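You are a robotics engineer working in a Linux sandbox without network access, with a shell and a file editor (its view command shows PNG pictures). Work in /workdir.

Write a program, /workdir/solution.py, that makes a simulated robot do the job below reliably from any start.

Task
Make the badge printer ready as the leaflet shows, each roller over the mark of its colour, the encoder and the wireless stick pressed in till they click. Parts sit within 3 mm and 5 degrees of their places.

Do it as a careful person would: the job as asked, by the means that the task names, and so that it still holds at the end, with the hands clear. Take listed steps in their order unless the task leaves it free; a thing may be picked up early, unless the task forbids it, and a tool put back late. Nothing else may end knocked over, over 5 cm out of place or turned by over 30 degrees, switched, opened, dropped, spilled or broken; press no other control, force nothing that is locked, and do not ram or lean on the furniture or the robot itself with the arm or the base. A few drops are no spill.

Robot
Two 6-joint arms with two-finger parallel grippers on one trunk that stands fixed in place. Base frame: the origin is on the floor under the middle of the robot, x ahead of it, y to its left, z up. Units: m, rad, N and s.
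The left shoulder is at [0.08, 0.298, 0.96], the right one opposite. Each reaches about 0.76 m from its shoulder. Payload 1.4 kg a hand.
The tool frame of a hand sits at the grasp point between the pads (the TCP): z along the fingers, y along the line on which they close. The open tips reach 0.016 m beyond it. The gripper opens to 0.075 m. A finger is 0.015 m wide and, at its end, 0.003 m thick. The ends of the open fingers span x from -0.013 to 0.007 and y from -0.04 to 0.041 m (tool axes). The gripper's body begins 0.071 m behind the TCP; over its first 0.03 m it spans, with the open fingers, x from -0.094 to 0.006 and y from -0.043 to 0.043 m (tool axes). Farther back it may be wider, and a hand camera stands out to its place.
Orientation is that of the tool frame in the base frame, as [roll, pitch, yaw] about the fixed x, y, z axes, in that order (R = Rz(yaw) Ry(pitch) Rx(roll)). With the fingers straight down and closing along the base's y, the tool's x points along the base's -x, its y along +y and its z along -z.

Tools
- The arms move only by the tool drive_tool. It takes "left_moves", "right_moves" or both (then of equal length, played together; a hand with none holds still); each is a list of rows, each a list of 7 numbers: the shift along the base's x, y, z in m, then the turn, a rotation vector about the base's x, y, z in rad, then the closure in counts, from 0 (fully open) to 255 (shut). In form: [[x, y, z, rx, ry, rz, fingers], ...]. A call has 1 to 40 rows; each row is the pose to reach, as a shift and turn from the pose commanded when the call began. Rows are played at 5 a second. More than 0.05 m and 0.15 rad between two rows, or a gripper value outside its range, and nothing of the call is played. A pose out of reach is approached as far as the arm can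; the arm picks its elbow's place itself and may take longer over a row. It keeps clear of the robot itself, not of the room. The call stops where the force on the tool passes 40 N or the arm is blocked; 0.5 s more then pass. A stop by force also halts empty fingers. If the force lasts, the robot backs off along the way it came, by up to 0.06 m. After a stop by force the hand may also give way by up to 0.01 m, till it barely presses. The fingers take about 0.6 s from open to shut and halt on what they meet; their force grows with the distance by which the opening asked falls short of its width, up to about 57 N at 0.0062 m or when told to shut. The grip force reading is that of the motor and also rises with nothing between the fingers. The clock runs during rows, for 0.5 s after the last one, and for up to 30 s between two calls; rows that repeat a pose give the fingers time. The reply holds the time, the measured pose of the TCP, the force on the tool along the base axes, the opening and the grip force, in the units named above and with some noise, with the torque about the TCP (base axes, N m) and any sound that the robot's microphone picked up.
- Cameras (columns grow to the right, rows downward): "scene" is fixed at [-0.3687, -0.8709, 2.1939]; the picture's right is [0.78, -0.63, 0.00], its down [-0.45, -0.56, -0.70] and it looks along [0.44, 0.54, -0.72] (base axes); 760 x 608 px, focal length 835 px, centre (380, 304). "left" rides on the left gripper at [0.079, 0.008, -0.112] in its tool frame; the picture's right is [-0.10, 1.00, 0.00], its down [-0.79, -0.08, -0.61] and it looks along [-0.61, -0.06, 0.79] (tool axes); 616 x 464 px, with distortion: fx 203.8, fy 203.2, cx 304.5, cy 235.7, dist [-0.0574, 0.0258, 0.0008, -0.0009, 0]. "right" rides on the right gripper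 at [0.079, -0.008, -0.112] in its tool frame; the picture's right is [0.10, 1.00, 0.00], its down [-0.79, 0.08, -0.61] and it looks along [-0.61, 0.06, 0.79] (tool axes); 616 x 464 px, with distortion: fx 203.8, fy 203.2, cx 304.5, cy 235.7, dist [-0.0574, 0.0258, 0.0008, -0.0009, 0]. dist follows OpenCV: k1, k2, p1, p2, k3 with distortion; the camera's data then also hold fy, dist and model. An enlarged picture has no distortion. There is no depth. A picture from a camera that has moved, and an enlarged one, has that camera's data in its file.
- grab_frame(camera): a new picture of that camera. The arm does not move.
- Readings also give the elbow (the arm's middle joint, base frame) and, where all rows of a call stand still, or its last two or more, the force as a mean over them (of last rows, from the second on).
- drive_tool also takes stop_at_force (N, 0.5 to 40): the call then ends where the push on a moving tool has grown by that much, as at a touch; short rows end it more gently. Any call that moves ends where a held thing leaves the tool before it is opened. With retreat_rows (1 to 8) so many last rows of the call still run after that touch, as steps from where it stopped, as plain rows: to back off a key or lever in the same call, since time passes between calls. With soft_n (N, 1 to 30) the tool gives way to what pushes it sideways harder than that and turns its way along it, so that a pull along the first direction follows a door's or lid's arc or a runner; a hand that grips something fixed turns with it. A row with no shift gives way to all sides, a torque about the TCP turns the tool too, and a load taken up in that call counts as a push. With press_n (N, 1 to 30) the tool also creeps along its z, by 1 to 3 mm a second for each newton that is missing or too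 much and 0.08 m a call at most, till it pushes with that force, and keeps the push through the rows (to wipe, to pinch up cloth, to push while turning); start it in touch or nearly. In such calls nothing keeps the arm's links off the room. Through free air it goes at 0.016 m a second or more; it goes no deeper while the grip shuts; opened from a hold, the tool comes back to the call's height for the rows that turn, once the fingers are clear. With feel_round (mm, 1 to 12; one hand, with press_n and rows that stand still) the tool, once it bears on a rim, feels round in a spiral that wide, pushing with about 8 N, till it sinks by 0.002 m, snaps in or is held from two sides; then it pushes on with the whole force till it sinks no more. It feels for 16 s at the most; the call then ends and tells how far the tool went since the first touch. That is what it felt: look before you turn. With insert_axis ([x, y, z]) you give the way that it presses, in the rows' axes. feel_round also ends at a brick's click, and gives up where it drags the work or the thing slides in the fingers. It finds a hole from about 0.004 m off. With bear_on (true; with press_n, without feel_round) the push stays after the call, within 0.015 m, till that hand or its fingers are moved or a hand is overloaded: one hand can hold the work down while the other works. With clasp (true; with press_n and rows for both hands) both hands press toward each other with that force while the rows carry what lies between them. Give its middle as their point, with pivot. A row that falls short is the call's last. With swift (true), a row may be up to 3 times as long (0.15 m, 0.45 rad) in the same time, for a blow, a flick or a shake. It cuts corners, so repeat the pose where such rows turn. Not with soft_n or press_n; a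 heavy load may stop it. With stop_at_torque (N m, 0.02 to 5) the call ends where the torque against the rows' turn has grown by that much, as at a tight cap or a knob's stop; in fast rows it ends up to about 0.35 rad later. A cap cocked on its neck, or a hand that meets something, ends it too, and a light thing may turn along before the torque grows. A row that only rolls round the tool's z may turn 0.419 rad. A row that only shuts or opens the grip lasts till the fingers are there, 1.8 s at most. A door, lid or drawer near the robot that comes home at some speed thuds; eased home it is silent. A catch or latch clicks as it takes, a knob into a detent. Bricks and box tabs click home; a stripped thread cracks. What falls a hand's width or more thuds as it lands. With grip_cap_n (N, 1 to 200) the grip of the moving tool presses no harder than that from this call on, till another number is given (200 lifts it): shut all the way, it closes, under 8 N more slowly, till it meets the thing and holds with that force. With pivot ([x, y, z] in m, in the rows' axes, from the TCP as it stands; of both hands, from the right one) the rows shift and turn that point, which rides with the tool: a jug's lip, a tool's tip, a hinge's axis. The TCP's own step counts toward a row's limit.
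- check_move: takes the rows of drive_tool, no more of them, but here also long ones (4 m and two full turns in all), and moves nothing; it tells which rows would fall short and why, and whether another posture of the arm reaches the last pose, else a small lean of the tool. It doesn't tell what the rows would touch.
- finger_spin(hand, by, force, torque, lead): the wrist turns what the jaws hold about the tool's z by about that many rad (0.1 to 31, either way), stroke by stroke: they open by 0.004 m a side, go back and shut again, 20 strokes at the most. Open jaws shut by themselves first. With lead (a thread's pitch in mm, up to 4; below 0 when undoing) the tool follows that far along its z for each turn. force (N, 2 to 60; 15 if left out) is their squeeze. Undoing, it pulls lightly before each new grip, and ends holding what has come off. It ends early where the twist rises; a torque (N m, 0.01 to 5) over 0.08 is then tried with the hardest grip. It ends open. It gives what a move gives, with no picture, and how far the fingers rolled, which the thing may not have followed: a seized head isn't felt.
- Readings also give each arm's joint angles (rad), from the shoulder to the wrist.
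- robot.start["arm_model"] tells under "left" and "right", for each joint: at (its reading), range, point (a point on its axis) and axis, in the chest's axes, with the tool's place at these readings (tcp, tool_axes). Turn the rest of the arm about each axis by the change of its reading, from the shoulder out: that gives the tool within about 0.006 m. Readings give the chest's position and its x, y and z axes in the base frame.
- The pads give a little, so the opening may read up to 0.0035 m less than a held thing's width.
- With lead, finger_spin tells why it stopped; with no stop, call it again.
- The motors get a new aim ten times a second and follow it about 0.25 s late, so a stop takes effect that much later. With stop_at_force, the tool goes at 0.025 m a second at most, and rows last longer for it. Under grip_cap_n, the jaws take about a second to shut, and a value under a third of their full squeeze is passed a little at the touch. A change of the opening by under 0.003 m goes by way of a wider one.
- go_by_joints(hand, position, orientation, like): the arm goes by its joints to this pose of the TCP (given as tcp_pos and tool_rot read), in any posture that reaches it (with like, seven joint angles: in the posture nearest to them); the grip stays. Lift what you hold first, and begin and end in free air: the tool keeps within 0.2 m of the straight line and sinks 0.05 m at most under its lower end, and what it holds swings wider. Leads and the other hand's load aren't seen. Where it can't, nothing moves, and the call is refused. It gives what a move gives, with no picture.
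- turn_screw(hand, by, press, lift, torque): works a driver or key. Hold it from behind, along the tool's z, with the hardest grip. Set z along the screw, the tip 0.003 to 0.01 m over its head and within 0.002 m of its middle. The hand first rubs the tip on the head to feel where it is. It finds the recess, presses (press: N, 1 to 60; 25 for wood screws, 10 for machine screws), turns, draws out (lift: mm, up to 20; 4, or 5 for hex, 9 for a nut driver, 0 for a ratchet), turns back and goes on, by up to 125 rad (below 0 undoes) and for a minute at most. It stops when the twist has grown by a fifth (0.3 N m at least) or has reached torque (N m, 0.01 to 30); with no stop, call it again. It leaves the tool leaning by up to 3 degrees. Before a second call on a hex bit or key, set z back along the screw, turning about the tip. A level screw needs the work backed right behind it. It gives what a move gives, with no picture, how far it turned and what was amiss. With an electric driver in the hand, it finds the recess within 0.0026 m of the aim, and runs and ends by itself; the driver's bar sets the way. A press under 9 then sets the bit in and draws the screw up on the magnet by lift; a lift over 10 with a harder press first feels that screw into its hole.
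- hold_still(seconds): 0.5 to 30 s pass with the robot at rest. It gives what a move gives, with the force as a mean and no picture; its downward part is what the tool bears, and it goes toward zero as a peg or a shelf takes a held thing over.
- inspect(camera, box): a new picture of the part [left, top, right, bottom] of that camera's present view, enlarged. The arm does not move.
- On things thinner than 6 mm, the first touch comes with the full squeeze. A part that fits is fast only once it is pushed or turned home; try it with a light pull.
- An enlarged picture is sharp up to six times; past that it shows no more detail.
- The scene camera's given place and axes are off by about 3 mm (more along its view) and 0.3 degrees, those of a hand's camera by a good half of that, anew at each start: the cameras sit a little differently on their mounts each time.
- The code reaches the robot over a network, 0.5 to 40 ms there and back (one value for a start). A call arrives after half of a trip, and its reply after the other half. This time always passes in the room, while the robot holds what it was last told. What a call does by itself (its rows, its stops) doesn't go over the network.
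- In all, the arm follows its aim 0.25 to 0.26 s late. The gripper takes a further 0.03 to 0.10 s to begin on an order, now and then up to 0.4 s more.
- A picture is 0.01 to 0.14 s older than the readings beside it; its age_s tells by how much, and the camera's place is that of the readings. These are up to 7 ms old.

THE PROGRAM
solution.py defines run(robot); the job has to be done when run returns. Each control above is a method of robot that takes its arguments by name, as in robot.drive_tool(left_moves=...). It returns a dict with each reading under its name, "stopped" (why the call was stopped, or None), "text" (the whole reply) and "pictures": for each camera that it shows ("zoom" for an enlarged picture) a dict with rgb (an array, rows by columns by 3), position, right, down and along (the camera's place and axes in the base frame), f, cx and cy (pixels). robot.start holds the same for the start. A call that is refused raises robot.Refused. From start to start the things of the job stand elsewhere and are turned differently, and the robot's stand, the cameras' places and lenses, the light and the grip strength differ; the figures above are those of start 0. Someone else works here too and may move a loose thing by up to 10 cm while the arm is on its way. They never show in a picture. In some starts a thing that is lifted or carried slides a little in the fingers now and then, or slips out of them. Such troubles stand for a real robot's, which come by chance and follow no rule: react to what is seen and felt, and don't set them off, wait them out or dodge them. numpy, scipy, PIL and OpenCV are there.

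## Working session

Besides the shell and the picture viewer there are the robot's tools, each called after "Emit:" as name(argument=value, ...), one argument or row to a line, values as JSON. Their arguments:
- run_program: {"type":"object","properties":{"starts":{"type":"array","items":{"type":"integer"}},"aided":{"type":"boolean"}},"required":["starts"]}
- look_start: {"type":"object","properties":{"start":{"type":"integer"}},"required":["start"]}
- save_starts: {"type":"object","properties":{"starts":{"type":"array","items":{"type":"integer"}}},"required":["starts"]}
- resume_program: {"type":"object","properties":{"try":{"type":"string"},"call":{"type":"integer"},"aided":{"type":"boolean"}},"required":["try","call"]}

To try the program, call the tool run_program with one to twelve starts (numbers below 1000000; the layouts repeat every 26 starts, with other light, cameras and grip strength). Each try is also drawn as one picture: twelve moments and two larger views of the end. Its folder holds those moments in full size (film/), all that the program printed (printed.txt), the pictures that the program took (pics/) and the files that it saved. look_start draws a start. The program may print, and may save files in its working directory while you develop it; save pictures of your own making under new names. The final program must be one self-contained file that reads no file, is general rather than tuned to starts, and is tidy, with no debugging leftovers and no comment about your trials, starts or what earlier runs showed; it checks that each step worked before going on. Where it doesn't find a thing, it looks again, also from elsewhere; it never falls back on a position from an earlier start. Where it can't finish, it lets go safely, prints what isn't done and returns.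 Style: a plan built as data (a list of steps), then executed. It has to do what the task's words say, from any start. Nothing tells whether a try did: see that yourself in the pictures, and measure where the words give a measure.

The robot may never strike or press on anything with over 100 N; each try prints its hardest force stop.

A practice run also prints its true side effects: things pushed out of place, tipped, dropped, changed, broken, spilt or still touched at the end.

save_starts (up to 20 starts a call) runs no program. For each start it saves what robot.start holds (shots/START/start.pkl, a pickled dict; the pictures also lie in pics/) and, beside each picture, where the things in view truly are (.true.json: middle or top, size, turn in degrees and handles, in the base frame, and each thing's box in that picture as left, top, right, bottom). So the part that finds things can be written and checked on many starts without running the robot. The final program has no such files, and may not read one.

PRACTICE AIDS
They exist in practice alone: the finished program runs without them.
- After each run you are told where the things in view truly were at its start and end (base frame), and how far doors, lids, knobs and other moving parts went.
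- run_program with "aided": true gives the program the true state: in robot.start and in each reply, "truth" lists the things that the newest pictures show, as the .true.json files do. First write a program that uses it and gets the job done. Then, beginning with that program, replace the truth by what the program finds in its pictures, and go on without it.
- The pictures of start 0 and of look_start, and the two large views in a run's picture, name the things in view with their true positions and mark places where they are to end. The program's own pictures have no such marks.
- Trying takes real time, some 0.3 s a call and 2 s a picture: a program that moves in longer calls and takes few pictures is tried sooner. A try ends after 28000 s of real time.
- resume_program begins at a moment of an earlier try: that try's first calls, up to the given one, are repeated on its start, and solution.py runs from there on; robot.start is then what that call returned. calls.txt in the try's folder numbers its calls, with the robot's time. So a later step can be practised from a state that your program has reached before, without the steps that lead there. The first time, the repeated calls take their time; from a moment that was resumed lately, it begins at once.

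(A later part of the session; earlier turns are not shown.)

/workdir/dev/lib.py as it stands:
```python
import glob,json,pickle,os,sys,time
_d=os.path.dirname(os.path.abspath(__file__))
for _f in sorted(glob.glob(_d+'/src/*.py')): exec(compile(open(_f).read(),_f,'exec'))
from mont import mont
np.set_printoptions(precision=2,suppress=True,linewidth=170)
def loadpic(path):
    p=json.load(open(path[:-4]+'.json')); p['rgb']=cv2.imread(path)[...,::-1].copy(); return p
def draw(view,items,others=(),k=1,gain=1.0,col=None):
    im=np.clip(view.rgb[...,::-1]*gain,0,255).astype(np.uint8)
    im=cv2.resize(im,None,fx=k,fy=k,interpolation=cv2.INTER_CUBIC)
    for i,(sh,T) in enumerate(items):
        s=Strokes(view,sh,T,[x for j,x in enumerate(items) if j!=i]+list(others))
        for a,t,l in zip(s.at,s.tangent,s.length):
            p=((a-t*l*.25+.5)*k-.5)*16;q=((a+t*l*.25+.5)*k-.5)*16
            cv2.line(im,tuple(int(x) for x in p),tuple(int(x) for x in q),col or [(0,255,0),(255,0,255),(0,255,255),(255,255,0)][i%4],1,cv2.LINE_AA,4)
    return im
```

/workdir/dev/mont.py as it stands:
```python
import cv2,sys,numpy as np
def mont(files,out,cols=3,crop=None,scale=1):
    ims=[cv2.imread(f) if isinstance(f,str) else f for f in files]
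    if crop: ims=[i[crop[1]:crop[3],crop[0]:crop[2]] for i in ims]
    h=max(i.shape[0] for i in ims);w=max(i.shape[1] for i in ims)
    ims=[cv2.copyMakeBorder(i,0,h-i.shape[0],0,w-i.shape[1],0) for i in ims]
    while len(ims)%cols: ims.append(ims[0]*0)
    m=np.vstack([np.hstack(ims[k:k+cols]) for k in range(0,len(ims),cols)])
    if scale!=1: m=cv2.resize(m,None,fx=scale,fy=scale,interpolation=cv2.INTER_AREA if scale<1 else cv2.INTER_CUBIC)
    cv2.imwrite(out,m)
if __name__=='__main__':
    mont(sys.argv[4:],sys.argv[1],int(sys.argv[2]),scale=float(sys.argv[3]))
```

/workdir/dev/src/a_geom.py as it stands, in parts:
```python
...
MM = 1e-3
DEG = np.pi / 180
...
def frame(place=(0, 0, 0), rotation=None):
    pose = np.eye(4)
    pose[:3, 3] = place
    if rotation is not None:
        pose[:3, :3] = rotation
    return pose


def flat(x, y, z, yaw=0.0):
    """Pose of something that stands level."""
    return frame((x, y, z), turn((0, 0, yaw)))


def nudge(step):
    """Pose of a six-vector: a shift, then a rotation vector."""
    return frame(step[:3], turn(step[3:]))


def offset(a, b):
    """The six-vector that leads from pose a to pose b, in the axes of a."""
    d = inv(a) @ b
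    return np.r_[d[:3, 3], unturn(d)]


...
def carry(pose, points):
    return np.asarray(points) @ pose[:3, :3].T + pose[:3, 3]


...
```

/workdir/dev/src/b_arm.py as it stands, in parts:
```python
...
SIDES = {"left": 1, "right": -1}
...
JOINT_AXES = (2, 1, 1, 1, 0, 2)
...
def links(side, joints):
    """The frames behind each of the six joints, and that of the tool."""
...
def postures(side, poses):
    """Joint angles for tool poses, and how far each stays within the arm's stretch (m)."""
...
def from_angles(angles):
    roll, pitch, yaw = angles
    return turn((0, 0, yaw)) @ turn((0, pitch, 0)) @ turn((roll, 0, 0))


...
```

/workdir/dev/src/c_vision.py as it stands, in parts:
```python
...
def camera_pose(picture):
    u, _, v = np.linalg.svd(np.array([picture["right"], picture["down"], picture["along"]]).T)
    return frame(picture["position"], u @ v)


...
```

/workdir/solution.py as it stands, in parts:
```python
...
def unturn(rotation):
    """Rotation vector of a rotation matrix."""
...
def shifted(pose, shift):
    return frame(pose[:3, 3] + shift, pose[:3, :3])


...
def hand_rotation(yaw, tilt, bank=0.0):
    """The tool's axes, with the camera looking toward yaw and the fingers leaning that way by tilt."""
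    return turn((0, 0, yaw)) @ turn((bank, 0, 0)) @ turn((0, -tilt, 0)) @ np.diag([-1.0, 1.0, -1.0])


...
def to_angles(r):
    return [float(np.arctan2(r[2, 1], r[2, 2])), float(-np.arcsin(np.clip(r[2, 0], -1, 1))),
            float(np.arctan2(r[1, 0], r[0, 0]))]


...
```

View /workdir/dev/m1.png

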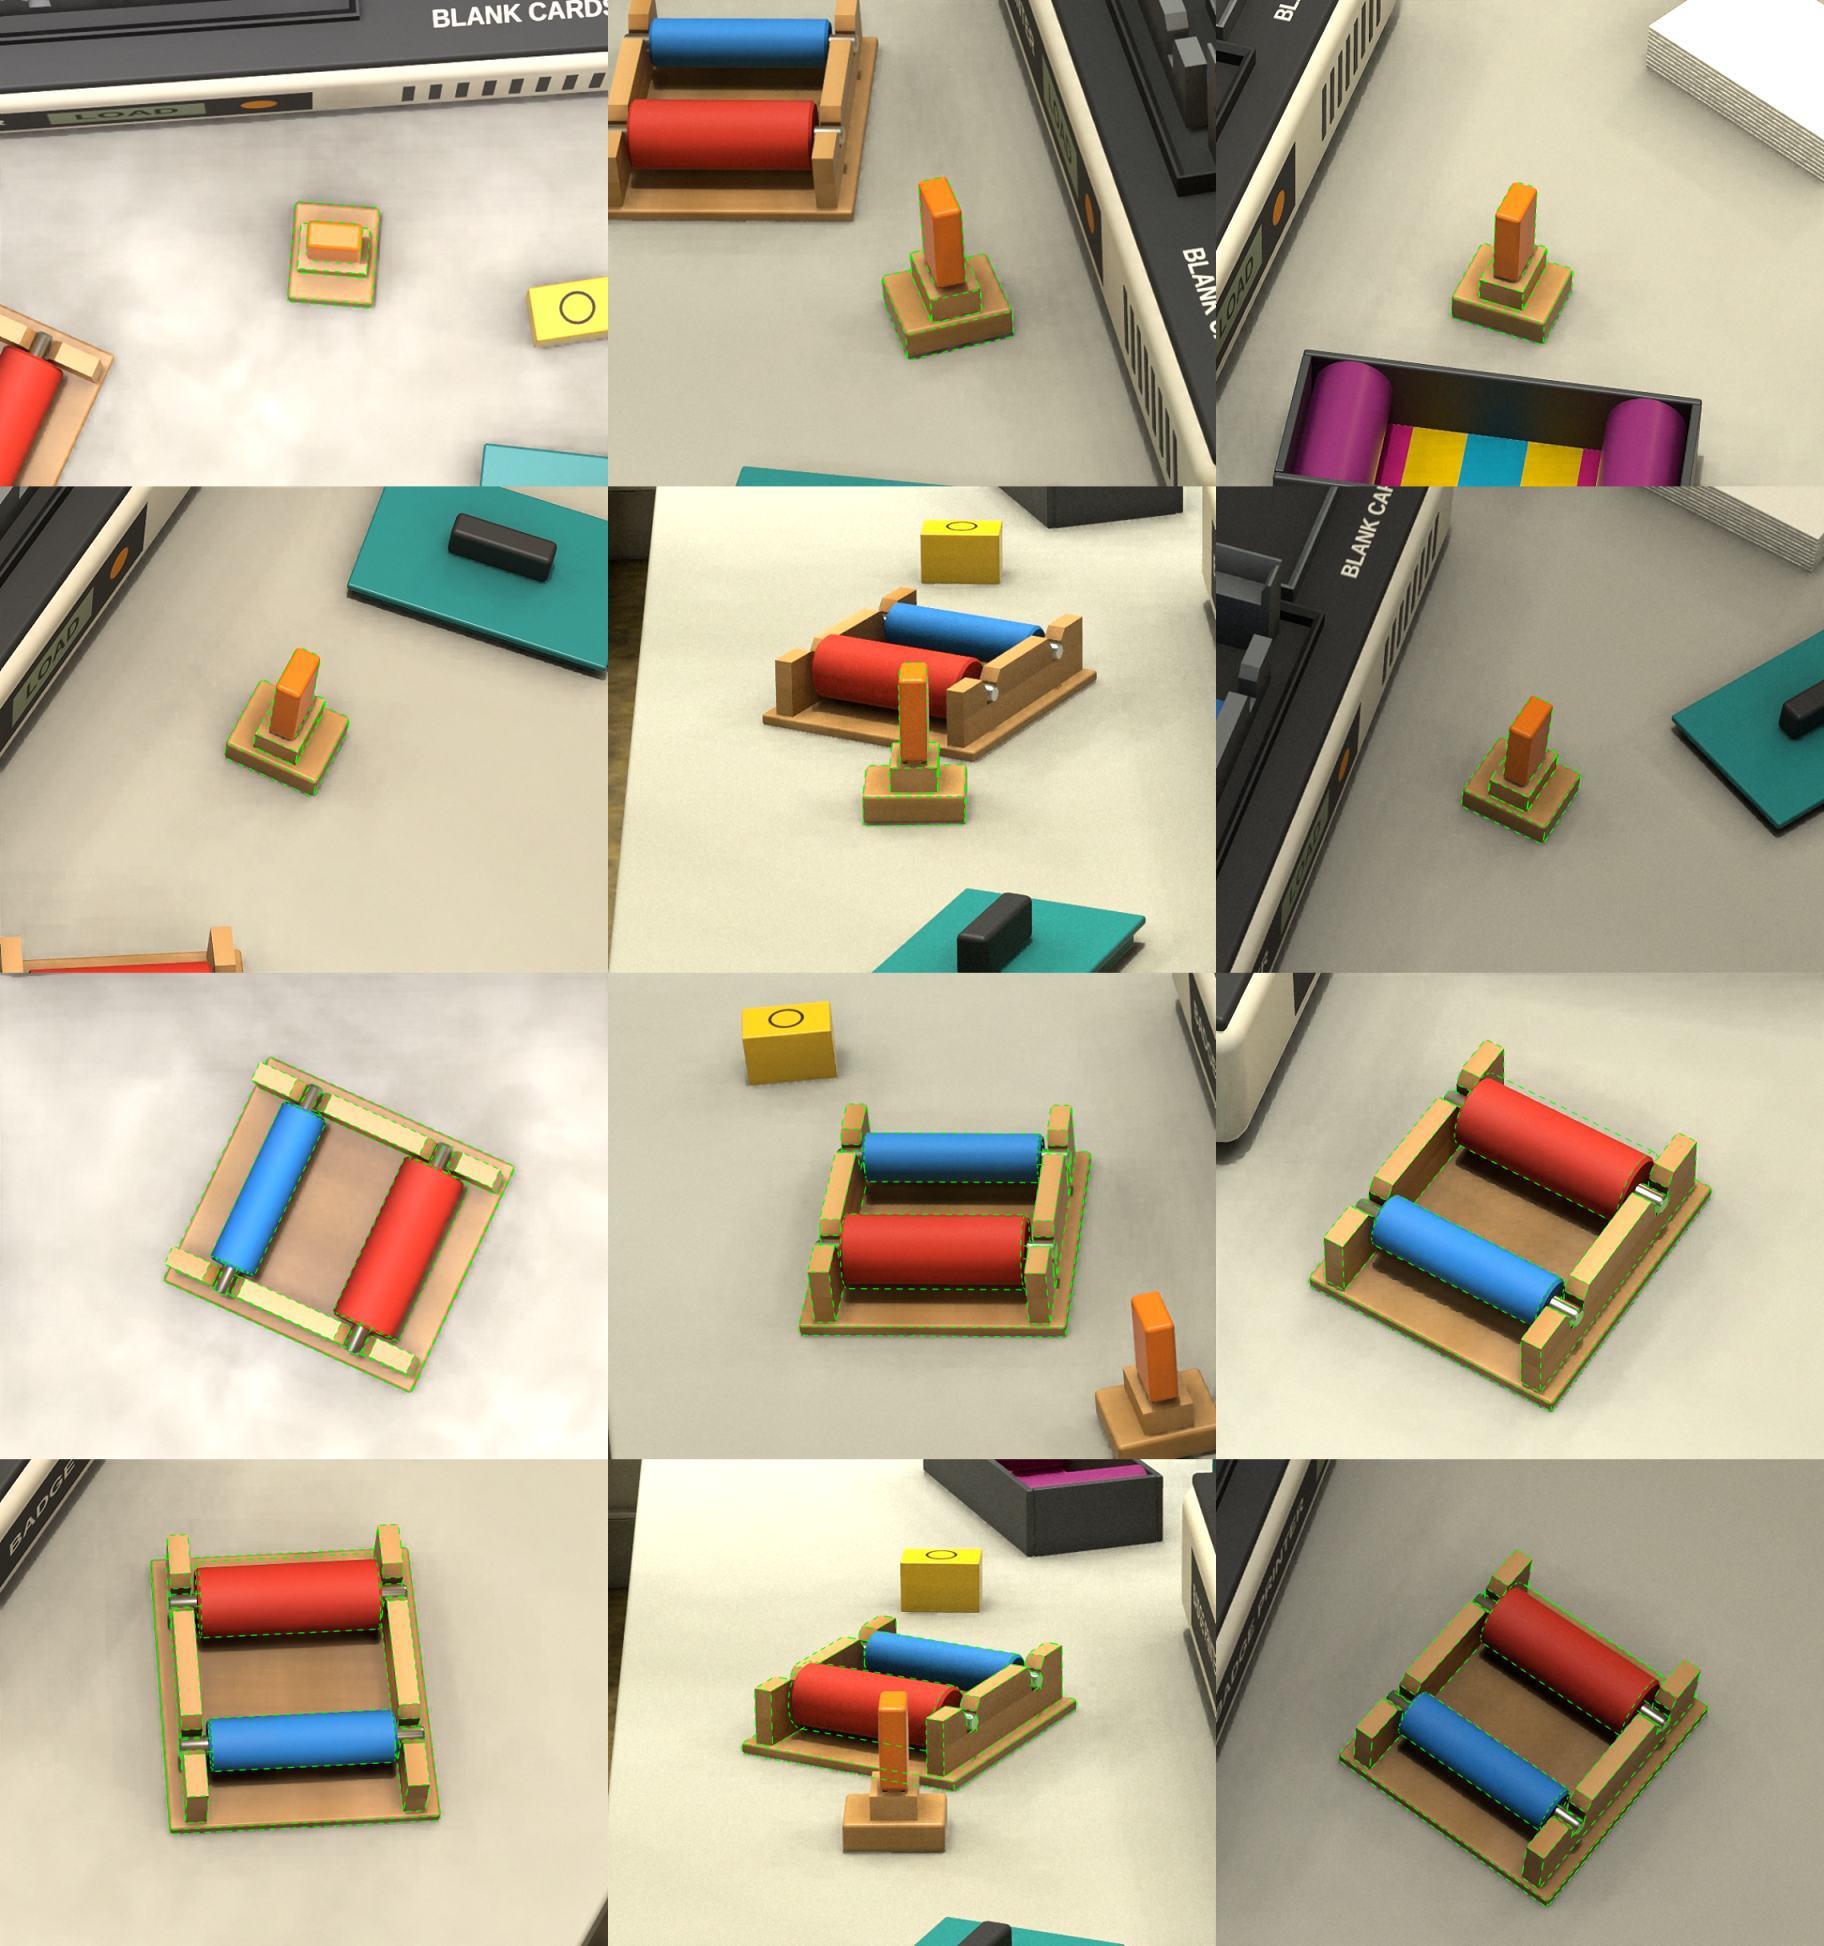

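```bash
cd /workdir/dev; cat > t6.py <<'E'
from lib import *
p,poses=pickle.load(open('t3.pkl','rb')); poses=poses[7:]
k=0
for s in (13,14,9):
    d=pickle.load(open(f'../runs/006_start{s}/data.pkl','rb')); P=flat(*d['P']); prev=None
    for i,e in enumerate(d['log']):
        h=e['hand'];r=e['read'];tcp=frame(r[h+'_tcp_pos'],from_angles(r[h+'_tool_rot']));sd=SIDES[h]
        true=P@inv(poses[k])@tcp;k+=1
        qr=postures(sd,tcp)[0];qw=postures(sd,e['want'])[0];qt=postures(sd,true)[0]
        if i%16==0: prev=qr; print()
        if s==13 or (s==14 and i<16): print(s,h[0],'q',(qr/DEG).round(),'mv',((qw-prev)/DEG).round(),'miss',(qr-qw)/DEG,'true-read',(qt-qr)/DEG)
        prev=qr
E
python t6.py
```

```text
13 l q [ -7.  19.  82.  70.  -4. -22.] mv [ 0.  1.  0. -1. -1. -1.] miss [-0.08 -0.86 -0.    1.07  0.78  0.71] true-read [-1.49  0.57 -1.08  1.88 -2.55 -0.36]
13 l q [-24.  34.  55.  87.  -4.  35.] mv [-17.  17. -28.  18.   0.  58.] miss [-0.36 -1.37  1.27 -0.86 -0.03 -0.82] true-read [-0.89  1.92 -3.7   3.44 -2.33  0.22]
13 l q [-37.  28.  68.  67. -29. -54.] mv [-13.  -8.  14. -21. -25. -90.] miss [-0.01  1.39 -0.84  1.08  0.72  0.74] true-read [-1.06  1.22 -1.47  1.91 -2.79  0.03]
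13 l q [-10.  22.  76.  80.  19.  81.] mv [ 27.  -7.   8.  14.  48. 136.] miss [-0.1   1.29 -0.49 -0.95 -0.64 -0.82] true-read [-0.99  1.01 -1.4   1.66 -2.84  0.1 ]
13 l q [-10.  21.  76.  75.  -6. -29.] mv [  -1.   -2.    1.   -6.  -26. -111.] miss [ 0.44  1.58 -0.84  0.74  0.95  0.95] true-read [-1.16  0.83 -1.2   1.85 -2.6  -0.32]
13 l q [-11.  40.  59.  90.  13. -77.] mv [ -1.  20. -18.  16.  20. -49.] miss [ 0.27 -0.72  0.59 -0.72 -0.76  0.79] true-read [-1.09  1.36 -2.57  2.1  -2.9  -0.21]
13 l q [-23.  42.  50.  91.   6. -33.] mv [-12.   3. -10.   2.  -8.  44.] miss [-0.37 -1.28  0.92 -0.75  0.36 -0.83] true-read [-1.27  1.38 -2.68  2.29 -2.78 -0.25]
13 l q [-4. 39. 57. 80. 26. 71.] mv [ 19.  -5.   8. -12.  21. 105.] miss [ 0.15  1.74 -0.9   0.97 -0.77 -0.73] true-read [-0.86  1.33 -2.13  2.4  -2.84  0.02]
13 l q [-21.  24.  84.  55. -20. -33.] mv [ -16.  -16.   27.  -26.  -48. -105.] miss [ 0.08  1.66 -0.67  0.71  0.94  0.94] true-read [-1.19  0.82 -1.1   1.92 -2.66 -0.16]
13 l q [ -2.  45.  47.  93.   8. -40.] mv [ 18.  21. -38.  39.  29.  -8.] miss [ 0.36 -1.12  1.17 -0.92 -0.82  0.81] true-read [-1.15  1.44 -2.78  2.32 -2.8  -0.34]
13 l q [-26.  13. 102.  29. -22. -21.] mv [-24. -32.  55. -66. -31.  20.] miss [ 0.06  1.33 -1.12  1.3   0.94 -0.65] true-read [-1.06  0.61 -0.48  1.35 -2.76 -0.07]
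13 l q [-26.  32.  69.  62. -13. -63.] mv [ -0.  20. -33.  34.  10. -43.] miss [ 0.23 -1.07  0.98 -0.61 -0.49  0.81] true-read [-1.02  1.1  -1.75  2.12 -2.97 -0.1 ]
13 l q [-15.  21.  94.  28.  -7. -16.] mv [ 11. -12.  25. -36.   6.  48.] miss [ 0.08  1.2  -0.79  1.03 -0.74 -0.92] true-read [-1.06  0.62 -0.64  1.59 -2.92 -0.21]
13 l q [-27.  20.  81.  59. -24. -46.] mv [-12.  -2. -14.  32. -18. -32.] miss [-0.29  0.9   1.18 -1.19  0.85  0.91] true-read [-1.38  0.92 -1.06  1.69 -2.76 -0.09]
13 l q [-12.   2. 123.   2.  -1.   5.] mv [ 15. -19.  43. -59.  23.  52.] miss [-0.07  1.08 -0.81  1.14 -0.6  -0.97] true-read [-1.4   0.49 -0.07  0.97 -3.12 -0.24]
13 l q [ 7. 29. 72. 67. 16. 27.] mv [ 19.  28. -53.  66.  18.  23.] miss [ 0.09 -1.21  1.31 -0.92 -0.8  -0.77] true-read [-0.96  0.57 -0.96  1.62 -2.49 -0.19]

13 r q [46. 50. 41. 72. 26. 43.] mv [-0.  1. -1. -0.  1.  1.] miss [ 0.4  -1.5   1.47  0.46 -1.26 -0.53] true-read [ 0.62 -0.93  1.72 -1.14  1.02  2.36]
13 r q [48. 33. 60. 57. 14. 10.] mv [  2. -17.  20. -16. -13. -34.] miss [-0.24  0.46 -0.88  0.79  0.62  0.82] true-read [ 0.34 -0.9   1.67 -1.39  1.27  2.18]
13 r q [55. 38. 65. 31. 19. 29.] mv [  6.   6.   5. -26.   7.  21.] miss [ 0.1  -0.84 -0.44  0.67 -1.1  -0.77] true-read [ 0.7  -0.57  1.24 -1.01  1.24  1.89]
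13 r q [ 46.  38.  56.  56.  -4. -10.] mv [ -8.   0. -10.  25. -24. -40.] miss [-0.21  0.17  1.3  -1.04  0.88  0.82] true-read [ 0.29 -1.12  2.17 -1.78  1.4   2.18]
13 r q [52. 57. 41. 38. 19. 29.] mv [  6.  19. -16. -19.  24.  39.] miss [ 0.02 -0.4   0.87  1.16 -0.96 -0.71] true-read [ 0.5  -0.83  2.05 -1.55  1.08  1.79]
13 r q [ 40.  42.  66.  29. -19.  -6.] mv [-12. -16.  26.  -9. -39. -36.] miss [-0.29  1.53 -0.85  0.84  1.18  0.79] true-read [ 0.16 -0.71  1.46 -1.12  1.35  1.97]
13 r q [52. 48. 34. 86. 33. 54.] mv [ 11.   7. -33.  57.  53.  61.] miss [ 0.31 -1.4   1.54 -1.07 -0.92 -0.84] true-read [ 0.74 -0.72  1.35 -0.76  1.    2.7 ]
13 r q [ 49.  54.  34.  60. -18. -10.] mv [ -3.   7.  -1. -26. -51. -65.] miss [ 0.4  -1.52  0.94  0.41  1.17  0.72] true-read [ 0.6  -1.01  2.13 -1.59  1.51  2.19]
13 r q [53. 56. 19. 95. 33. 68.] mv [  4.   4. -16.  35.  52.  79.] miss [-0.2  -1.57  1.32 -0.75 -1.01 -0.65] true-read [ 0.43 -1.11  2.27 -1.24  1.01  2.77]
13 r q [47. 29. 87. 16. -2. -3.] mv [ -6. -29.  69. -79. -35. -72.] miss [ 0.39  1.83 -0.73  0.7   0.5   0.66] true-read [ 0.66 -0.73  1.51 -1.3   1.4   1.92]
13 r q [46. 43. 55. 55. 11. 27.] mv [ -2.  15. -34.  39.  14.  31.] miss [ 0.34 -1.43  1.62 -1.08 -1.05 -0.67] true-read [ 0.57 -1.02  1.85 -1.43  0.97  2.03]
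13 r q [53. 43. 55. 55. 21. 29.] mv [ 7. -1.  1. -1. 11.  2.] miss [ 0.44  0.9  -0.5   0.53 -1.   -0.52] true-read [ 0.79 -0.66  1.5  -1.11  1.23  2.25]
13 r q [49. 52. 40. 57. 35. 33.] mv [ -4.  11. -16.   3.  15.   5.] miss [-0.06 -1.38  1.41 -0.88 -1.27 -0.87] true-read [ 0.39 -0.9   1.86 -1.33  1.04  2.14]
13 r q [ 37.  33.  75.  25. -10. -20.] mv [-12. -20.  36. -33. -46. -54.] miss [-0.22  1.16 -0.86  0.93  0.77  0.67] true-read [ 0.24 -0.89  1.6  -1.34  1.32  2.02]
13 r q [45. 41. 56. 45. 13. 18.] mv [  8.  10. -20.  21.  24.  39.] miss [ 0.19 -1.44  1.63 -1.27 -0.99 -0.69] true-read [ 0.54 -0.96  1.71 -1.3   0.99  1.96]
13 r q [49. 41. 69. 23. 13. 18.] mv [  4.  -2.  14. -23.   0.   0.] miss [-0.02  1.44 -0.62  0.93 -0.24 -0.33] true-read [ 0.41 -0.62  1.42 -1.13  1.19  1.85]

14 l q [ -7.  19.  83.  69.  -4. -22.] mv [-0.  1. -1. -1. -1. -1.] miss [ 0.06 -1.15  0.81  0.6   1.11  1.01] true-read [-0.36  1.6  -2.04  2.87 -0.93  1.27]
14 l q [-24.  35.  54.  88.  -4.  35.] mv [-17.  17. -29.  19.  -0.  58.] miss [-0.35 -1.01  0.87 -0.47  0.07 -0.82] true-read [ 0.29  3.3  -5.33  4.67 -0.66  2.01]
14 l q [-37.  28.  69.  66. -29. -54.] mv [-13.  -8.  15. -22. -25. -90.] miss [-0.03  1.35 -0.57  0.58  0.96  0.86] true-read [ 0.2   2.02 -2.18  2.89 -1.19  1.9 ]
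14 l q [-10.  22.  75.  81.  18.  81.] mv [ 27.  -7.   8.  15.  48. 135.] miss [-0.16  1.69 -0.99 -0.32 -1.19 -1.  ] true-read [-0.13  2.48 -2.95  2.73 -0.99  1.46]
14 l q [-10.  21.  77.  75.  -7. -29.] mv [  -1.   -3.    2.   -7.  -26. -110.] miss [ 0.41  1.57 -0.69  0.6   0.73  0.87] true-read [-0.04  1.78 -2.05  2.79 -0.98  1.39]
14 l q [-11.  40.  60.  90.  13. -76.] mv [ -1.  20. -18.  16.  20. -48.] miss [ 0.42 -0.62  1.07 -0.9  -1.05  1.06] true-read [-0.32  2.73 -4.71  4.44 -1.45  1.05]
14 l q [-23.  42.  51.  91.   6. -33.] mv [-12.   3. -10.   2.  -7.  44.] miss [-0.37 -1.29  0.95 -0.64  0.9  -0.72] true-read [-0.15  2.83 -4.68  4.27 -1.23  1.39]
14 l q [-5. 39. 57. 80. 26. 71.] mv [ 19.  -5.   8. -12.  21. 105.] miss [ 0.05  1.87 -1.23  1.05 -1.17 -0.8 ] true-read [ 0.04  2.97 -4.35  4.03 -0.86  1.47]
14 l q [-21.  24.  84.  55. -20. -33.] mv [ -16.  -16.   28.  -26.  -47. -105.] miss [ 0.12  1.58 -0.91  0.98  1.06  0.74] true-read [ 0.06  1.95 -2.25  3.03 -1.05  1.6 ]
14 l q [ -2.  44.  48.  93.   8. -41.] mv [ 18.  21. -38.  39.  29.  -8.] miss [ 0.3  -1.23  1.31 -0.98 -0.98  0.75] true-read [-0.23  2.61 -4.49  4.1  -1.23  1.11]
14 l q [-26.  13. 102.  29. -22. -22.] mv [-24. -32.  55. -66. -31.  20.] miss [ 0.13  1.37 -0.84  1.08  1.11 -1.19] true-read [ 0.26  1.84 -1.55  2.23 -0.94  1.84]
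14 l q [-26.  32.  70.  62. -13. -63.] mv [ -0.  20. -33.  34.  10. -42.] miss [ 0.36 -1.29  1.47 -0.98 -0.7   0.83] true-read [ 0.06  2.12 -2.87  3.53 -1.45  1.58]
14 l q [-15.  21.  94.  28.  -7. -15.] mv [ 11. -12.  25. -35.   6.  48.] miss [ 0.06  1.34 -0.8   0.94 -0.9  -0.77] true-read [ 0.1   1.94 -2.02  2.76 -1.16  1.54]
14 l q [-27.  21.  80.  59. -24. -46.] mv [-12.  -2. -14.  33. -17. -32.] miss [-0.24  1.09  0.67 -0.9   1.19  1.08] true-read [-0.17  1.91 -1.99  2.73 -1.08  1.75]
14 l q [-12.   2. 123.   1.  -1.   5.] mv [ 15. -19.  44. -59.  23.  52.] miss [-0.19  1.13 -0.75  0.89 -0.5  -0.74] true-read [-0.21  2.19 -1.43  1.72 -1.09  1.53]
14 l q [ 7. 29. 72. 67. 16. 27.] mv [ 19.  28. -53.  67.  18.  23.] miss [ 0.06 -1.35  1.42 -1.02 -0.92 -0.78] true-read [-0.18  2.   -2.61  2.88 -0.75  1.14]
```

```bash
cd /workdir/dev; cat > t7.py <<'E'
from lib import *
from scipy.optimize import least_squares
p,poses=pickle.load(open('t3.pkl','rb')); poses=poses[7:]
k=0;D=[]
for si,s in enumerate((13,14,9)):
    d=pickle.load(open(f'../runs/006_start{s}/data.pkl','rb')); P=flat(*d['P'])
    for i,e in enumerate(d['log']):
        h=e['hand'];r=e['read'];tcp=frame(r[h+'_tcp_pos'],from_angles(r[h+'_tool_rot']));sd=SIDES[h]
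        rel=inv(poses[k])@tcp;k+=1
        qr=postures(sd,tcp)[0];qw=postures(sd,e['want'])[0]
        D.append(dict(s=si,a=2*si+(h=='right'),sd=sd,qr=qr,qw=qw,rel=rel,P=P,tcp=tcp,cam=camera_pose(e['pics'][0]),qj=np.array(r[h+'_joint angles'])))
print(inv(D[0]['tcp'])@D[0]['cam']*[1,1,1,1000]);print(inv(D[5]['tcp'])@D[5]['cam']*[1,1,1,1000])
def grav(sd,q):
    F=links(sd,q); pts=[F[2][:3,3],F[3][:3,3],carry(F[5],[0.01,0,0.06])]; m=[0.8,0.9,1.2]
    t=np.zeros(6)
    for j in range(6):
        ax=F[j][:3,JOINT_AXES[j]]
        for n,(pt,mm) in enumerate(zip(pts,m)):
            if j<=(1,2,5)[n]: t[j]+=ax@np.cross(pt-F[j][:3,3],[0,0,-9.81*mm])
    return t
for d in D: d['g']=grav(d['sd'],d['qr'])
def run(flex,back,mount,gear=False,show=False):
  def res(x):
    off=x[:36].reshape(6,6);mo=x[36:72].reshape(6,6);pp=x[72:84].reshape(3,4);fl=x[84:120].reshape(6,6);bl=x[120:126];sc=x[126];ge=x[127:163].reshape(6,6)
    out=[]
    for d in D:
        q=d['qr']+(off[d['a']]+flex*(fl[d['a']] if flex>1 else fl[0])*d['g']+back*bl*np.clip((d['qw']-d['qr'])/DEG/0.6,-1,1))*DEG+gear*ge[d['a']]*(d['qr']-np.array([0,.6,1.1,1,0,0]))*.01
        T=links(d['sd'],q)[-1]; M=inv(d['tcp'])@d['cam']
        C=T@M@nudge(mount*mo[d['a']]*np.r_[[MM]*3,[DEG]*3])
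        P=d['P']@flat(*(pp[d['s'],:3]*MM),pp[d['s'],3]*DEG)
        rel=d['rel']@M; rel[:3,3]*=1+sc/100
        e=offset(C@inv(rel),P); out.append(np.r_[e[:3]/MM/0.3,e[3:]/DEG/0.1])
    return np.r_[np.ravel(out),off.ravel()/2,(mo/[1.7,1.7,1.7,.17,.17,.17]).ravel(),pp.ravel()/[1,1,1,.2]*0 if 0 else (pp/[1,1,1,.2]).ravel(),fl.ravel()/.5,bl/.3,sc/.5,ge.ravel()]
  r=least_squares(res,np.zeros(163),method='lm'); x=r.x; e=r.fun[:96*6].reshape(-1,6)*[.3,.3,.3,.1,.1,.1]
  print(flex,back,mount,gear,'rms',np.sqrt((e**2).mean(0)),'cost',round(r.cost))
  if show: print('off',x[:36].reshape(6,6),'mount',x[36:72].reshape(6,6),'P',x[72:84].reshape(3,4),'flex',x[84:120].reshape(6,6)*flex,'back',x[120:126],'scale',x[126],'gear',x[127:].reshape(6,6),sep='\n')
run(0,0,1);run(1,0,1);run(1,1,1,show=True);run(1.01,1,1,True)
print(np.array([d['g'] for d in D[:6]]))
E
time python t7.py
```

```text
[[  -0.1    -0.79   -0.61   78.38]
 [   1.     -0.08   -0.06    7.96]
 [  -0.     -0.61    0.79 -112.19]
 [   0.      0.      0.   1000.  ]]
[[  -0.1    -0.79   -0.61   78.37]
 [   1.     -0.08   -0.06    7.77]
 [  -0.     -0.61    0.79 -112.46]
 [   0.      0.      0.   1000.  ]]
0 0 1 False rms [1.   1.21 0.66 0.19 0.14 0.22] cost 2220
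1 0 1 False rms [0.99 1.21 0.63 0.16 0.12 0.2 ] cost 2069
1 1 1 False rms [0.54 0.53 0.42 0.14 0.12 0.14] cost 834
off
[[-0.2  -0.53  0.04  1.08 -2.63  0.28]
 [ 1.01 -0.57 -0.31 -0.72  0.78  2.13]
 [ 0.92 -0.17 -0.41  2.48 -0.78  1.53]
 [ 1.98 -0.78  0.17 -1.5   1.89 -1.98]
 [ 0.49 -0.66 -0.21 -0.88  1.74 -1.96]
 [-0.25 -0.29 -0.7   0.25  0.51 -3.  ]]
mount
[[-0.78  0.14 -2.82 -0.17 -0.05 -0.03]
 [ 0.69 -0.76 -1.11 -0.09 -0.36 -0.28]
 [ 0.18 -1.79 -1.73 -0.34  0.18  0.15]
 [ 2.04 -0.03  1.19 -0.04 -0.39 -0.38]
 [-1.33 -0.35  0.59 -0.09  0.13  0.11]
 [ 1.38 -0.48 -2.2   0.13  0.17  0.07]]
P
[[-4.43  7.53  0.33  0.51]
 [-8.3   9.67  0.31  1.  ]
 [ 2.12 -4.51  0.25 -0.14]]
flex
[[0.   0.05 0.07 0.23 0.22 0.64]
 [0.   0.   0.   0.   0.   0.  ]
 [0.   0.   0.   0.   0.   0.  ]
 [0.   0.   0.   0.   0.   0.  ]
 [0.   0.   0.   0.   0.   0.  ]
 [0.   0.   0.   0.   0.   0.  ]]
back
[-0.32 -0.06 -0.01 -0.05 -0.12 -0.07]
scale
0.09178515915849896
gear
[[0. 0. 0. 0. 0. 0.]
 [0. 0. 0. 0. 0. 0.]
 [0. 0. 0. 0. 0. 0.]
 [0. 0. 0. 0. 0. 0.]
 [0. 0. 0. 0. 0. 0.]
 [0. 0. 0. 0. 0. 0.]]
1.01 1 1 True rms [0.47 0.46 0.39 0.12 0.13 0.13] cost 626
[[ 0.    7.69  5.25  0.15  0.01 -0.  ]
 [ 0.    9.43  5.2   0.    0.12 -0.01]
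 [ 0.    9.08  5.54  0.38  0.25 -0.  ]
 [ 0.    7.99  5.19  0.04 -0.12  0.  ]
 [ 0.    7.95  5.27  0.11  0.02 -0.  ]
 [ 0.    9.69  4.87 -0.26 -0.27 -0.01]]
real	1m19.453s
user	1m16.822s
sys	0m0.165s
```

```bash
cd /workdir/dev; cat > t8.py <<'E'
from lib import *
A=[];B=[]
for si,s in enumerate((13,14,9)):
    d=pickle.load(open(f'../runs/006_start{s}/data.pkl','rb'))
    for i,e in enumerate(d['log']):
        h=e['hand'];r=e['read'];tcp=frame(r[h+'_tcp_pos'],from_angles(r[h+'_tool_rot']));sd=SIDES[h]
        if si==0 and i==1: print(r)
        qr=postures(sd,tcp)[0];qw=postures(sd,e['want'])[0]
        F=links(sd,qr); J=np.array([np.r_[np.cross(F[j][:3,JOINT_AXES[j]],tcp[:3,3]-F[j][:3,3]),F[j][:3,JOINT_AXES[j]]] for j in range(6)])
        tau=J@np.r_[r.get(h+'_mean force',r[h+'_wrist_force']),r[h+'_ft_torque']]
        A.append(tau);B.append((qw-qr)/DEG)
        if si==0 and i<10: print(tau,(qw-qr)/DEG,np.array(r[h+'_joint angles'])/DEG,qr/DEG)
A=np.array(A);B=np.array(B)
for a in range(6):
  print([ '%.2f %.2f (%.2f)'%(*np.polyfit(B[16*a:16*a+16,j],A[16*a:16*a+16,j],1),np.std(B[16*a:16*a+16,j]-np.polyval(np.polyfit(A[16*a:16*a+16,j],B[16*a:16*a+16,j],1),A[16*a:16*a+16,j]))) for j in range(6)])
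E
python t8.py
```

```text
[-0.1   0.03  0.36  0.35  0.09  0.08] [ 0.08  0.86  0.   -1.07 -0.78 -0.71] [ 6.82 18.91  0.   95.8  55.98 94.31 21.89] [ -6.82  18.93  81.97  69.82  -4.29 -21.91]
{'stopped': None, 'text': 'time: 9.1\nleft_tcp_pos: [0.4413, 0.1734, 0.9425]\nleft_tool_rot: [3.044, 0.009, 2.115]\nleft_wrist_force: [-3.6, 2.0, -0.4]\nleft_mean force: [-3.61, 1.45, -1.21]\nleft_ft_torque: [0.02, -0.03, 0.04]\nleft_finger_gap: 0.0749\nleft_grip_force: 0.0\nleft_joint angles: [0.415, 0.599, 0.0, 1.196, 1.285, 1.646, -0.614]\nleft_elbow: [0.2142, 0.232, 1.1781]\nright_tcp_pos: [0.0996, -0.5561, 0.9979]\nright_tool_rot: [-3.129, 0.002, 1.728]\nright_wrist_force: [0.8, -1.8, 0.5]\nright_mean force: [0.39, -1.98, 0.79]\nright_ft_torque: [-0.01, 0.05, 0.0]\nright_finger_gap: 0.0749\nright_grip_force: 0.1\nright_joint angles: [-1.408, 0.119, 0.0, 1.628, 1.395, 1.583, 0.003]\nright_elbow: [0.0679, -0.3508, 1.222]\nchest position: [0.0001, -0.0, 0.9598]\nchest axes: [[1.0, 0.0, 0.0], [0.0, 1.0, 0.0], [0.0, 0.0, 1.0]]', 'time': 9.1, 'left_tcp_pos': [0.4413, 0.1734, 0.9425], 'left_tool_rot': [3.044, 0.009, 2.115], 'left_wrist_force': [-3.6, 2.0, -0.4], 'left_mean force': [-3.61, 1.45, -1.21], 'left_ft_torque': [0.02, -0.03, 0.04], 'left_finger_gap': 0.0749, 'left_grip_force': 0.0, 'left_joint angles': [0.415, 0.599, 0.0, 1.196, 1.285, 1.646, -0.614], 'left_elbow': [0.2142, 0.232, 1.1781], 'right_tcp_pos': [0.0996, -0.5561, 0.9979], 'right_tool_rot': [-3.129, 0.002, 1.728], 'right_wrist_force': [0.8, -1.8, 0.5], 'right_mean force': [0.39, -1.98, 0.79], 'right_ft_torque': [-0.01, 0.05, 0.0], 'right_finger_gap': 0.0749, 'right_grip_force': 0.1, 'right_joint angles': [-1.408, 0.119, 0.0, 1.628, 1.395, 1.583, 0.003], 'right_elbow': [0.0679, -0.3508, 1.222], 'chest position': [0.0001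, -0.0, 0.9598], 'chest axes': [[1.0, 0.0, 0.0], [0.0, 1.0, 0.0], [0.0, 0.0, 1.0]]}
[ 0.14  0.51  1.18  0.89  0.02 -0.15] [ 0.36  1.37 -1.27  0.86  0.03  0.82] [ 23.78  34.32   0.    68.53  73.63  94.31 -35.18] [-23.75  34.23  54.84  87.29  -4.28  35.18]
[-0.21 -0.3  -1.01 -0.79  0.05 -0.07] [ 0.01 -1.39  0.84 -1.08 -0.72 -0.74] [ 36.73  28.07   0.    81.88  53.23 118.77  53.92] [-36.68  28.06  68.25  66.96 -28.85 -53.87]
[ 0.04 -0.15 -0.91 -0.8   0.01  0.08] [ 0.1  -1.29  0.49  0.95  0.64  0.82] [ 10.03  21.89   0.    89.61  66.41  71.1  -80.79] [-10.04  21.89  75.84  80.12  18.93  80.83]
[ 0.1  -0.3  -1.05 -0.78 -0.02 -0.04] [-0.44 -1.58  0.84 -0.74 -0.95 -0.95] [10.43 21.03  0.   90.13 61.08 96.49 28.82] [-10.44  20.98  76.37  74.91  -6.5  -28.87]
[-0.1   0.29  0.67  0.46 -0.13  0.07] [-0.27  0.72 -0.59  0.72  0.76 -0.79] [11.17 39.82  0.   73.11 75.8  77.18 76.72] [-11.2   39.9   59.19  89.7   12.8  -76.66]
[-0.3   0.53  1.13  0.85  0.01  0.09] [ 0.37  1.28 -0.92  0.75 -0.36  0.83] [23.38 42.    0.   64.29 77.01 84.4  33.12] [-23.41  42.06  50.5   90.8    5.65 -33.11]
[ 0.3  -0.4  -1.17 -0.95 -0.08  0.12] [-0.15 -1.74  0.9  -0.97  0.77  0.73] [  4.58  38.79   0.    70.99  66.12  63.83 -71.39] [-4.48 38.85 57.28 79.87 26.24 71.46]
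[-0.13 -0.35 -1.07 -0.72  0.04 -0.03] [-0.08 -1.66  0.67 -0.71 -0.94 -0.94] [ 20.51  24.29   0.    97.69  41.08 110.41  33.  ] [-20.55  24.22  84.03  54.82 -20.42 -33.  ]
[-0.14  0.6   1.23  0.94 -0.15  0.14] [-0.36  1.12 -1.17  0.92  0.82 -0.81] [ 2.01 44.4   0.   61.19 79.53 82.1  40.51] [ -2.    44.51  47.36  93.37   7.91 -40.44]
['-0.12 -0.06 (0.23)', '0.26 0.17 (0.61)', '-1.01 -0.07 (0.27)', '0.52 0.02 (0.69)', '-0.06 0.01 (0.58)', '-0.04 0.01 (0.78)']
['-0.56 -0.15 (0.23)', '0.26 0.14 (0.88)', '-0.93 -0.14 (0.21)', '0.62 0.33 (0.61)', '-0.00 0.02 (0.93)', '-0.11 -0.04 (0.46)']
['-0.22 -0.08 (0.23)', '0.23 0.18 (0.58)', '-0.91 -0.08 (0.24)', '0.63 0.03 (0.53)', '-0.06 0.02 (0.72)', '-0.04 0.01 (0.82)']
['-0.56 -0.11 (0.21)', '0.28 0.20 (0.78)', '-1.06 0.27 (0.30)', '0.50 0.48 (0.72)', '-0.00 0.01 (0.87)', '-0.12 -0.04 (0.41)']
['-0.25 -0.09 (0.17)', '0.29 0.04 (0.92)', '-0.90 0.01 (0.29)', '0.48 0.14 (0.81)', '-0.02 0.03 (0.74)', '-0.08 -0.03 (0.67)']
['-0.19 0.01 (0.29)', '0.26 0.02 (0.92)', '-0.93 -0.07 (0.44)', '0.59 0.13 (0.66)', '-0.01 0.01 (0.89)', '-0.12 -0.00 (0.58)']
```

```bash
cd /workdir/dev; cat > exp3.py <<'E'

import pickle
def run(robot):
    T={t['name']:t for t in robot.start['truth']}
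    P=np.array(T['badge printer']['centre']); P[2]=0.74
    log=[];h='left';s=1
    st={}
    def note(tag,r,pic=False):
        tcp=frame(r[h+'_tcp_pos'],from_angles(r[h+'_tool_rot']))
        e=dict(tag=tag,aim=st['aim'].copy(),tcp=tcp,read={k:v for k,v in r.items() if k not in('pictures','truth')})
        if pic: e['pic']=robot.inspect(camera=h,box=[108,50,508,350])['pictures']['zoom']
        log.append(e); st['q']=postures(s,tcp)[0]; return r
    def go(pose):
        st['aim']=pose; return note('go',robot.go_by_joints(hand=h,position=pose[:3,3].tolist(),orientation=to_angles(pose)))
    def drive(tag,qs,pic=False,grip=255,**kw):
        a=st['aim']; ps=[links(s,q)[-1] for q in qs]
        rows=[[*(p[:3,3]-a[:3,3]),*unturn(p[:3,:3]@a[:3,:3].T),grip] for p in ps]
        r=robot.drive_tool(left_moves=np.array(rows).tolist(),**kw); st['aim']=ps[-1]
        if r['stopped']: print(tag,r['text'])
        return note(tag,r,pic)
    pose=frame(P+[0,0.02,0.14],hand_rotation(0,30*DEG)); go(pose)
    q=postures(s,pose)[0]; sg=np.array([1,-1,-1,1,1,1])
    for d in [0]+[0.4]*7+[-0.4]*10+[0.1]*3+[0.4]*6+[0.1]*6:
        q=q+sg*d*DEG; drive('step',[q,q],True)
    rng=np.random.default_rng(0); band=np.array([0.3,1.3,1.0,0.9,0.9,0.85])*DEG
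    for k in range(14):
        want=shifted(links(s,st['q'])[-1],rng.normal(size=3)*0.002); qw=postures(s,want)[0]
        q=qw+band*np.clip((qw-st['q'])/(0.05*DEG),-1,1); q0=postures(s,st['aim'])[0]
        drive('comp',[q0+(q-q0)*t for t in (0.4,0.7,0.9,1,1)],True); log[-1]['want']=want
    # press on the table
    pose=frame((0.33,0.3,0.9),hand_rotation(0,0))
    things=[np.array(t['centre'][:2]) for t in T.values()]
    best=max(((x,y) for x in np.arange(P[0]-0.19,P[0]-0.13,.02) for y in np.arange(0.1,0.7,.02)),key=lambda p:min(min(norm(p-c) for c in things),0.14)-0.01*abs(p[1]-.3))
    print(best)
    go(frame((*best,0.95),hand_rotation(0,10*DEG)))
    def at(z): return postures(s,frame((*best,z),hand_rotation(0,10*DEG)))[0]
    drive('down',[at(z) for z in np.linspace(0.93,0.775,8)])
    for z in list(np.arange(0.77,0.69,-0.008))+list(np.arange(0.70,0.79,0.012)): drive('press',[at(z)]*3)
    r=drive('stop',[at(z) for z in np.linspace(0.78,0.70,9)],stop_at_force=6)
    print(robot.check_move(left_moves=[[0,0,0.05,0,0,0,255],[1,0,0,0,0,0,255]])['text'])
    for k in range(5): note('after',robot.drive_tool(left_moves=[[0,0,0.01*(k>0),0,0,0,255]]*3))
    pickle.dump(dict(T=T,log=log,P=P),open('data.pkl','wb'))
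E
cat src/*.py exp3.py > ../solution.py
```

```text
(no output)
```

Emit:
run_program(
  starts=[13,14],
  aided=true,
)

```text
start 13: the program ran to its end; ended at 92 s after 123 calls; force stops 1, the hardest at 41 N; side effects: none; picture: runs/008_start13/film.png
truly, at the start (base frame, m): feed roller middle [0.328, 0.251, 0.757], turned -97.0 degrees; cleaning roller middle [0.334, 0.298, 0.757], turned -97.0 degrees; ribbon cassette middle [0.477, 0.435, 0.754], turned -167.0 degrees; printer hood middle [0.711, 0.541, 0.78], turned -104.0 degrees; card hopper middle [0.393, -0.238, 0.766], turned -125.0 degrees; blank card stack middle [0.545, -0.128, 0.75], turned -44.0 degrees; card weight middle [0.402, -0.09, 0.75], turned -79.0 degrees; hopper lid middle [0.39, 0.026, 0.751], turned -166.0 degrees; card catcher middle [0.584, -0.31, 0.754], turned -39.0 degrees; card encoder middle [0.301, 0.083, 0.75], turned -65.0 degrees; wireless stick middle [0.422, 0.128, 0.769], turned -104.0 degrees; roller rest middle [0.331, 0.274, 0.752], turned -97.0 degrees; stick stand middle [0.422, 0.128, 0.749], turned -104.0 degrees; badge printer middle [0.53, 0.18, 0.79], turned -90.0 degrees
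truly, at the end (base frame, m): feed roller middle [0.328, 0.251, 0.757], turned -97.0 degrees; cleaning roller middle [0.334, 0.298, 0.757], turned -97.0 degrees; ribbon cassette middle [0.477, 0.435, 0.754], turned -167.0 degrees; printer hood middle [0.711, 0.541, 0.78], turned -104.0 degrees; card hopper middle [0.393, -0.238, 0.766], turned -125.0 degrees; blank card stack middle [0.545, -0.128, 0.75], turned -44.0 degrees; card weight middle [0.402, -0.09, 0.75], turned -79.0 degrees; hopper lid middle [0.39, 0.026, 0.751], turned -166.0 degrees; card catcher middle [0.584, -0.31, 0.754], turned -39.0 degrees; card encoder middle [0.301, 0.083, 0.75], turned -65.0 degrees; wireless stick middle [0.422, 0.128, 0.769], turned -104.0 degrees; roller rest middle [0.331, 0.274, 0.752], turned -97.0 degrees; stick stand middle [0.422, 0.128, 0.749], turned -104.0 degrees; badge printer middle [0.53, 0.18, 0.79], turned -90.0 degrees
(np.float64(0.34), np.float64(0.4800000000000001))
press time: 72.0
left_tcp_pos: [0.3419, 0.4871, 0.7566]
left_tool_rot: [3.114, 0.159, -3.131]
left_wrist_force: [1.1, -0.3, 5.6]
left_mean force: [-6.01, -4.68, 38.33]
left_ft_torque: [-0.01, 0.05, 0.03]
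left_finger_gap: 0.0
left_grip_force: 0.1
left_joint angles: [-0.548, 0.574, 0.0, 2.035, 0.382, 1.513, -0.531]
left_elbow: [0.2, 0.3851, 1.1821]
right_tcp_pos: [0.3128, -0.1135, 0.9829]
right_tool_rot: [3.142, 0.002, -3.126]
right_wrist_force: [0.8, -0.1, -0.2]
right_mean force: [-0.02, -0.1, 0.66]
right_ft_torque: [0.0, 0.04, -0.01]
right_finger_gap: 0.0749
right_grip_force: 0.0
right_joint angles: [0.564, 0.304, 0.0, 1.463, 1.375, 1.571, 0.548]
right_elbow: [0.1432, -0.2468, 1.212]
left joints allow a turn about the tool's z of: [1.571, -2.618]
chest position: [0.0, -0.0001, 0.9601]
chest axes: [[1.0, 0.0, 0.0001], [0.0, 1.0, 0.0001], [-0.0001, -0.0001, 1.0]]
stops so far: 1, the hardest at 41 N
stopped in row 3 (left hand): the force on the tool passed its limit at 41 N (the readings are from after the stop); the commanded pose is now the measured one
left hand would fall short: row 2 (row 2: the arm can't take that pose from this posture; short by 0.791 m and 0.0 rad; no clear posture reaches the last pose from here)

start 14: the program ran to its end; ended at 87 s after 123 calls; force stops 0; side effects: none; picture: runs/008_start14/film.png
truly, at the start (base frame, m): feed roller middle [0.356, 0.223, 0.757], turned -66.0 degrees; cleaning roller middle [0.336, 0.267, 0.757], turned -66.0 degrees; ribbon cassette middle [0.435, 0.435, 0.754], turned -166.0 degrees; printer hood middle [0.496, 0.59, 0.78], turned 51.0 degrees; card hopper middle [0.614, -0.11, 0.766], turned 98.0 degrees; blank card stack middle [0.495, -0.066, 0.75], turned 19.0 degrees; card weight middle [0.368, -0.263, 0.75], turned 12.0 degrees; hopper lid middle [0.369, -0.141, 0.751], turned 17.0 degrees; card catcher middle [0.676, -0.307, 0.754], turned 175.0 degrees; card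 encoder middle [0.375, 0.023, 0.75], turned -145.0 degrees; wireless stick middle [0.36, 0.117, 0.769], turned -70.0 degrees; stick stand middle [0.36, 0.117, 0.749], turned -70.0 degrees; roller rest middle [0.346, 0.245, 0.752], turned -66.0 degrees; badge printer middle [0.53, 0.18, 0.79], turned -90.0 degrees
truly, at the end (base frame, m): feed roller middle [0.356, 0.223, 0.757], turned -66.0 degrees; cleaning roller middle [0.336, 0.267, 0.757], turned -66.0 degrees; ribbon cassette middle [0.435, 0.435, 0.754], turned -166.0 degrees; printer hood middle [0.496, 0.59, 0.78], turned 51.0 degrees; card hopper middle [0.614, -0.11, 0.766], turned 98.0 degrees; blank card stack middle [0.495, -0.066, 0.75], turned 19.0 degrees; card weight middle [0.368, -0.263, 0.75], turned 12.0 degrees; hopper lid middle [0.369, -0.141, 0.751], turned 17.0 degrees; card catcher middle [0.676, -0.307, 0.754], turned 175.0 degrees; card encoder middle [0.375, 0.023, 0.75], turned -145.0 degrees; wireless stick middle [0.36, 0.117, 0.769], turned -70.0 degrees; roller rest middle [0.346, 0.245, 0.752], turned -66.0 degrees; stick stand middle [0.36, 0.117, 0.749], turned -70.0 degrees; badge printer middle [0.53, 0.18, 0.79], turned -90.0 degrees
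(np.float64(0.34), np.float64(0.54))
stop time: 81.2
left_tcp_pos: [0.3409, 0.5449, 0.7596]
left_tool_rot: [3.119, 0.176, -3.129]
left_wrist_force: [0.6, -0.5, 4.4]
left_ft_torque: [0.02, 0.0, 0.0]
left_finger_gap: 0.0
left_grip_force: 43.5
left_joint angles: [-0.686, 0.651, 0.0, 1.878, 0.461, 1.478, -0.665]
left_elbow: [0.199, 0.4141, 1.17]
right_tcp_pos: [0.3074, -0.1245, 0.9832]
right_tool_rot: [3.127, -0.003, -3.128]
right_wrist_force: [0.9, -0.4, 0.1]
right_ft_torque: [0.0, 0.01, 0.0]
right_finger_gap: 0.075
right_grip_force: 0.1
right_joint angles: [0.538, 0.258, 0.0, 1.52, 1.36, 1.557, 0.524]
right_elbow: [0.1349, -0.255, 1.2151]
left joints allow a turn about the tool's z of: [1.396, -2.793]
chest position: [0.0001, -0.0, 0.96]
chest axes: [[1.0, 0.0, 0.0], [0.0, 1.0, 0.0001], [0.0, -0.0001, 1.0]]
stopped in row 6 (left hand): the force on the tool changed by as much as was asked; the commanded pose now lies on the row's line, as far along as the tool got
left hand would fall short: row 2 (row 2: the arm can't take that pose from this posture; short by 0.816 m and 0.0 rad; no clear posture reaches the last pose from here)
```

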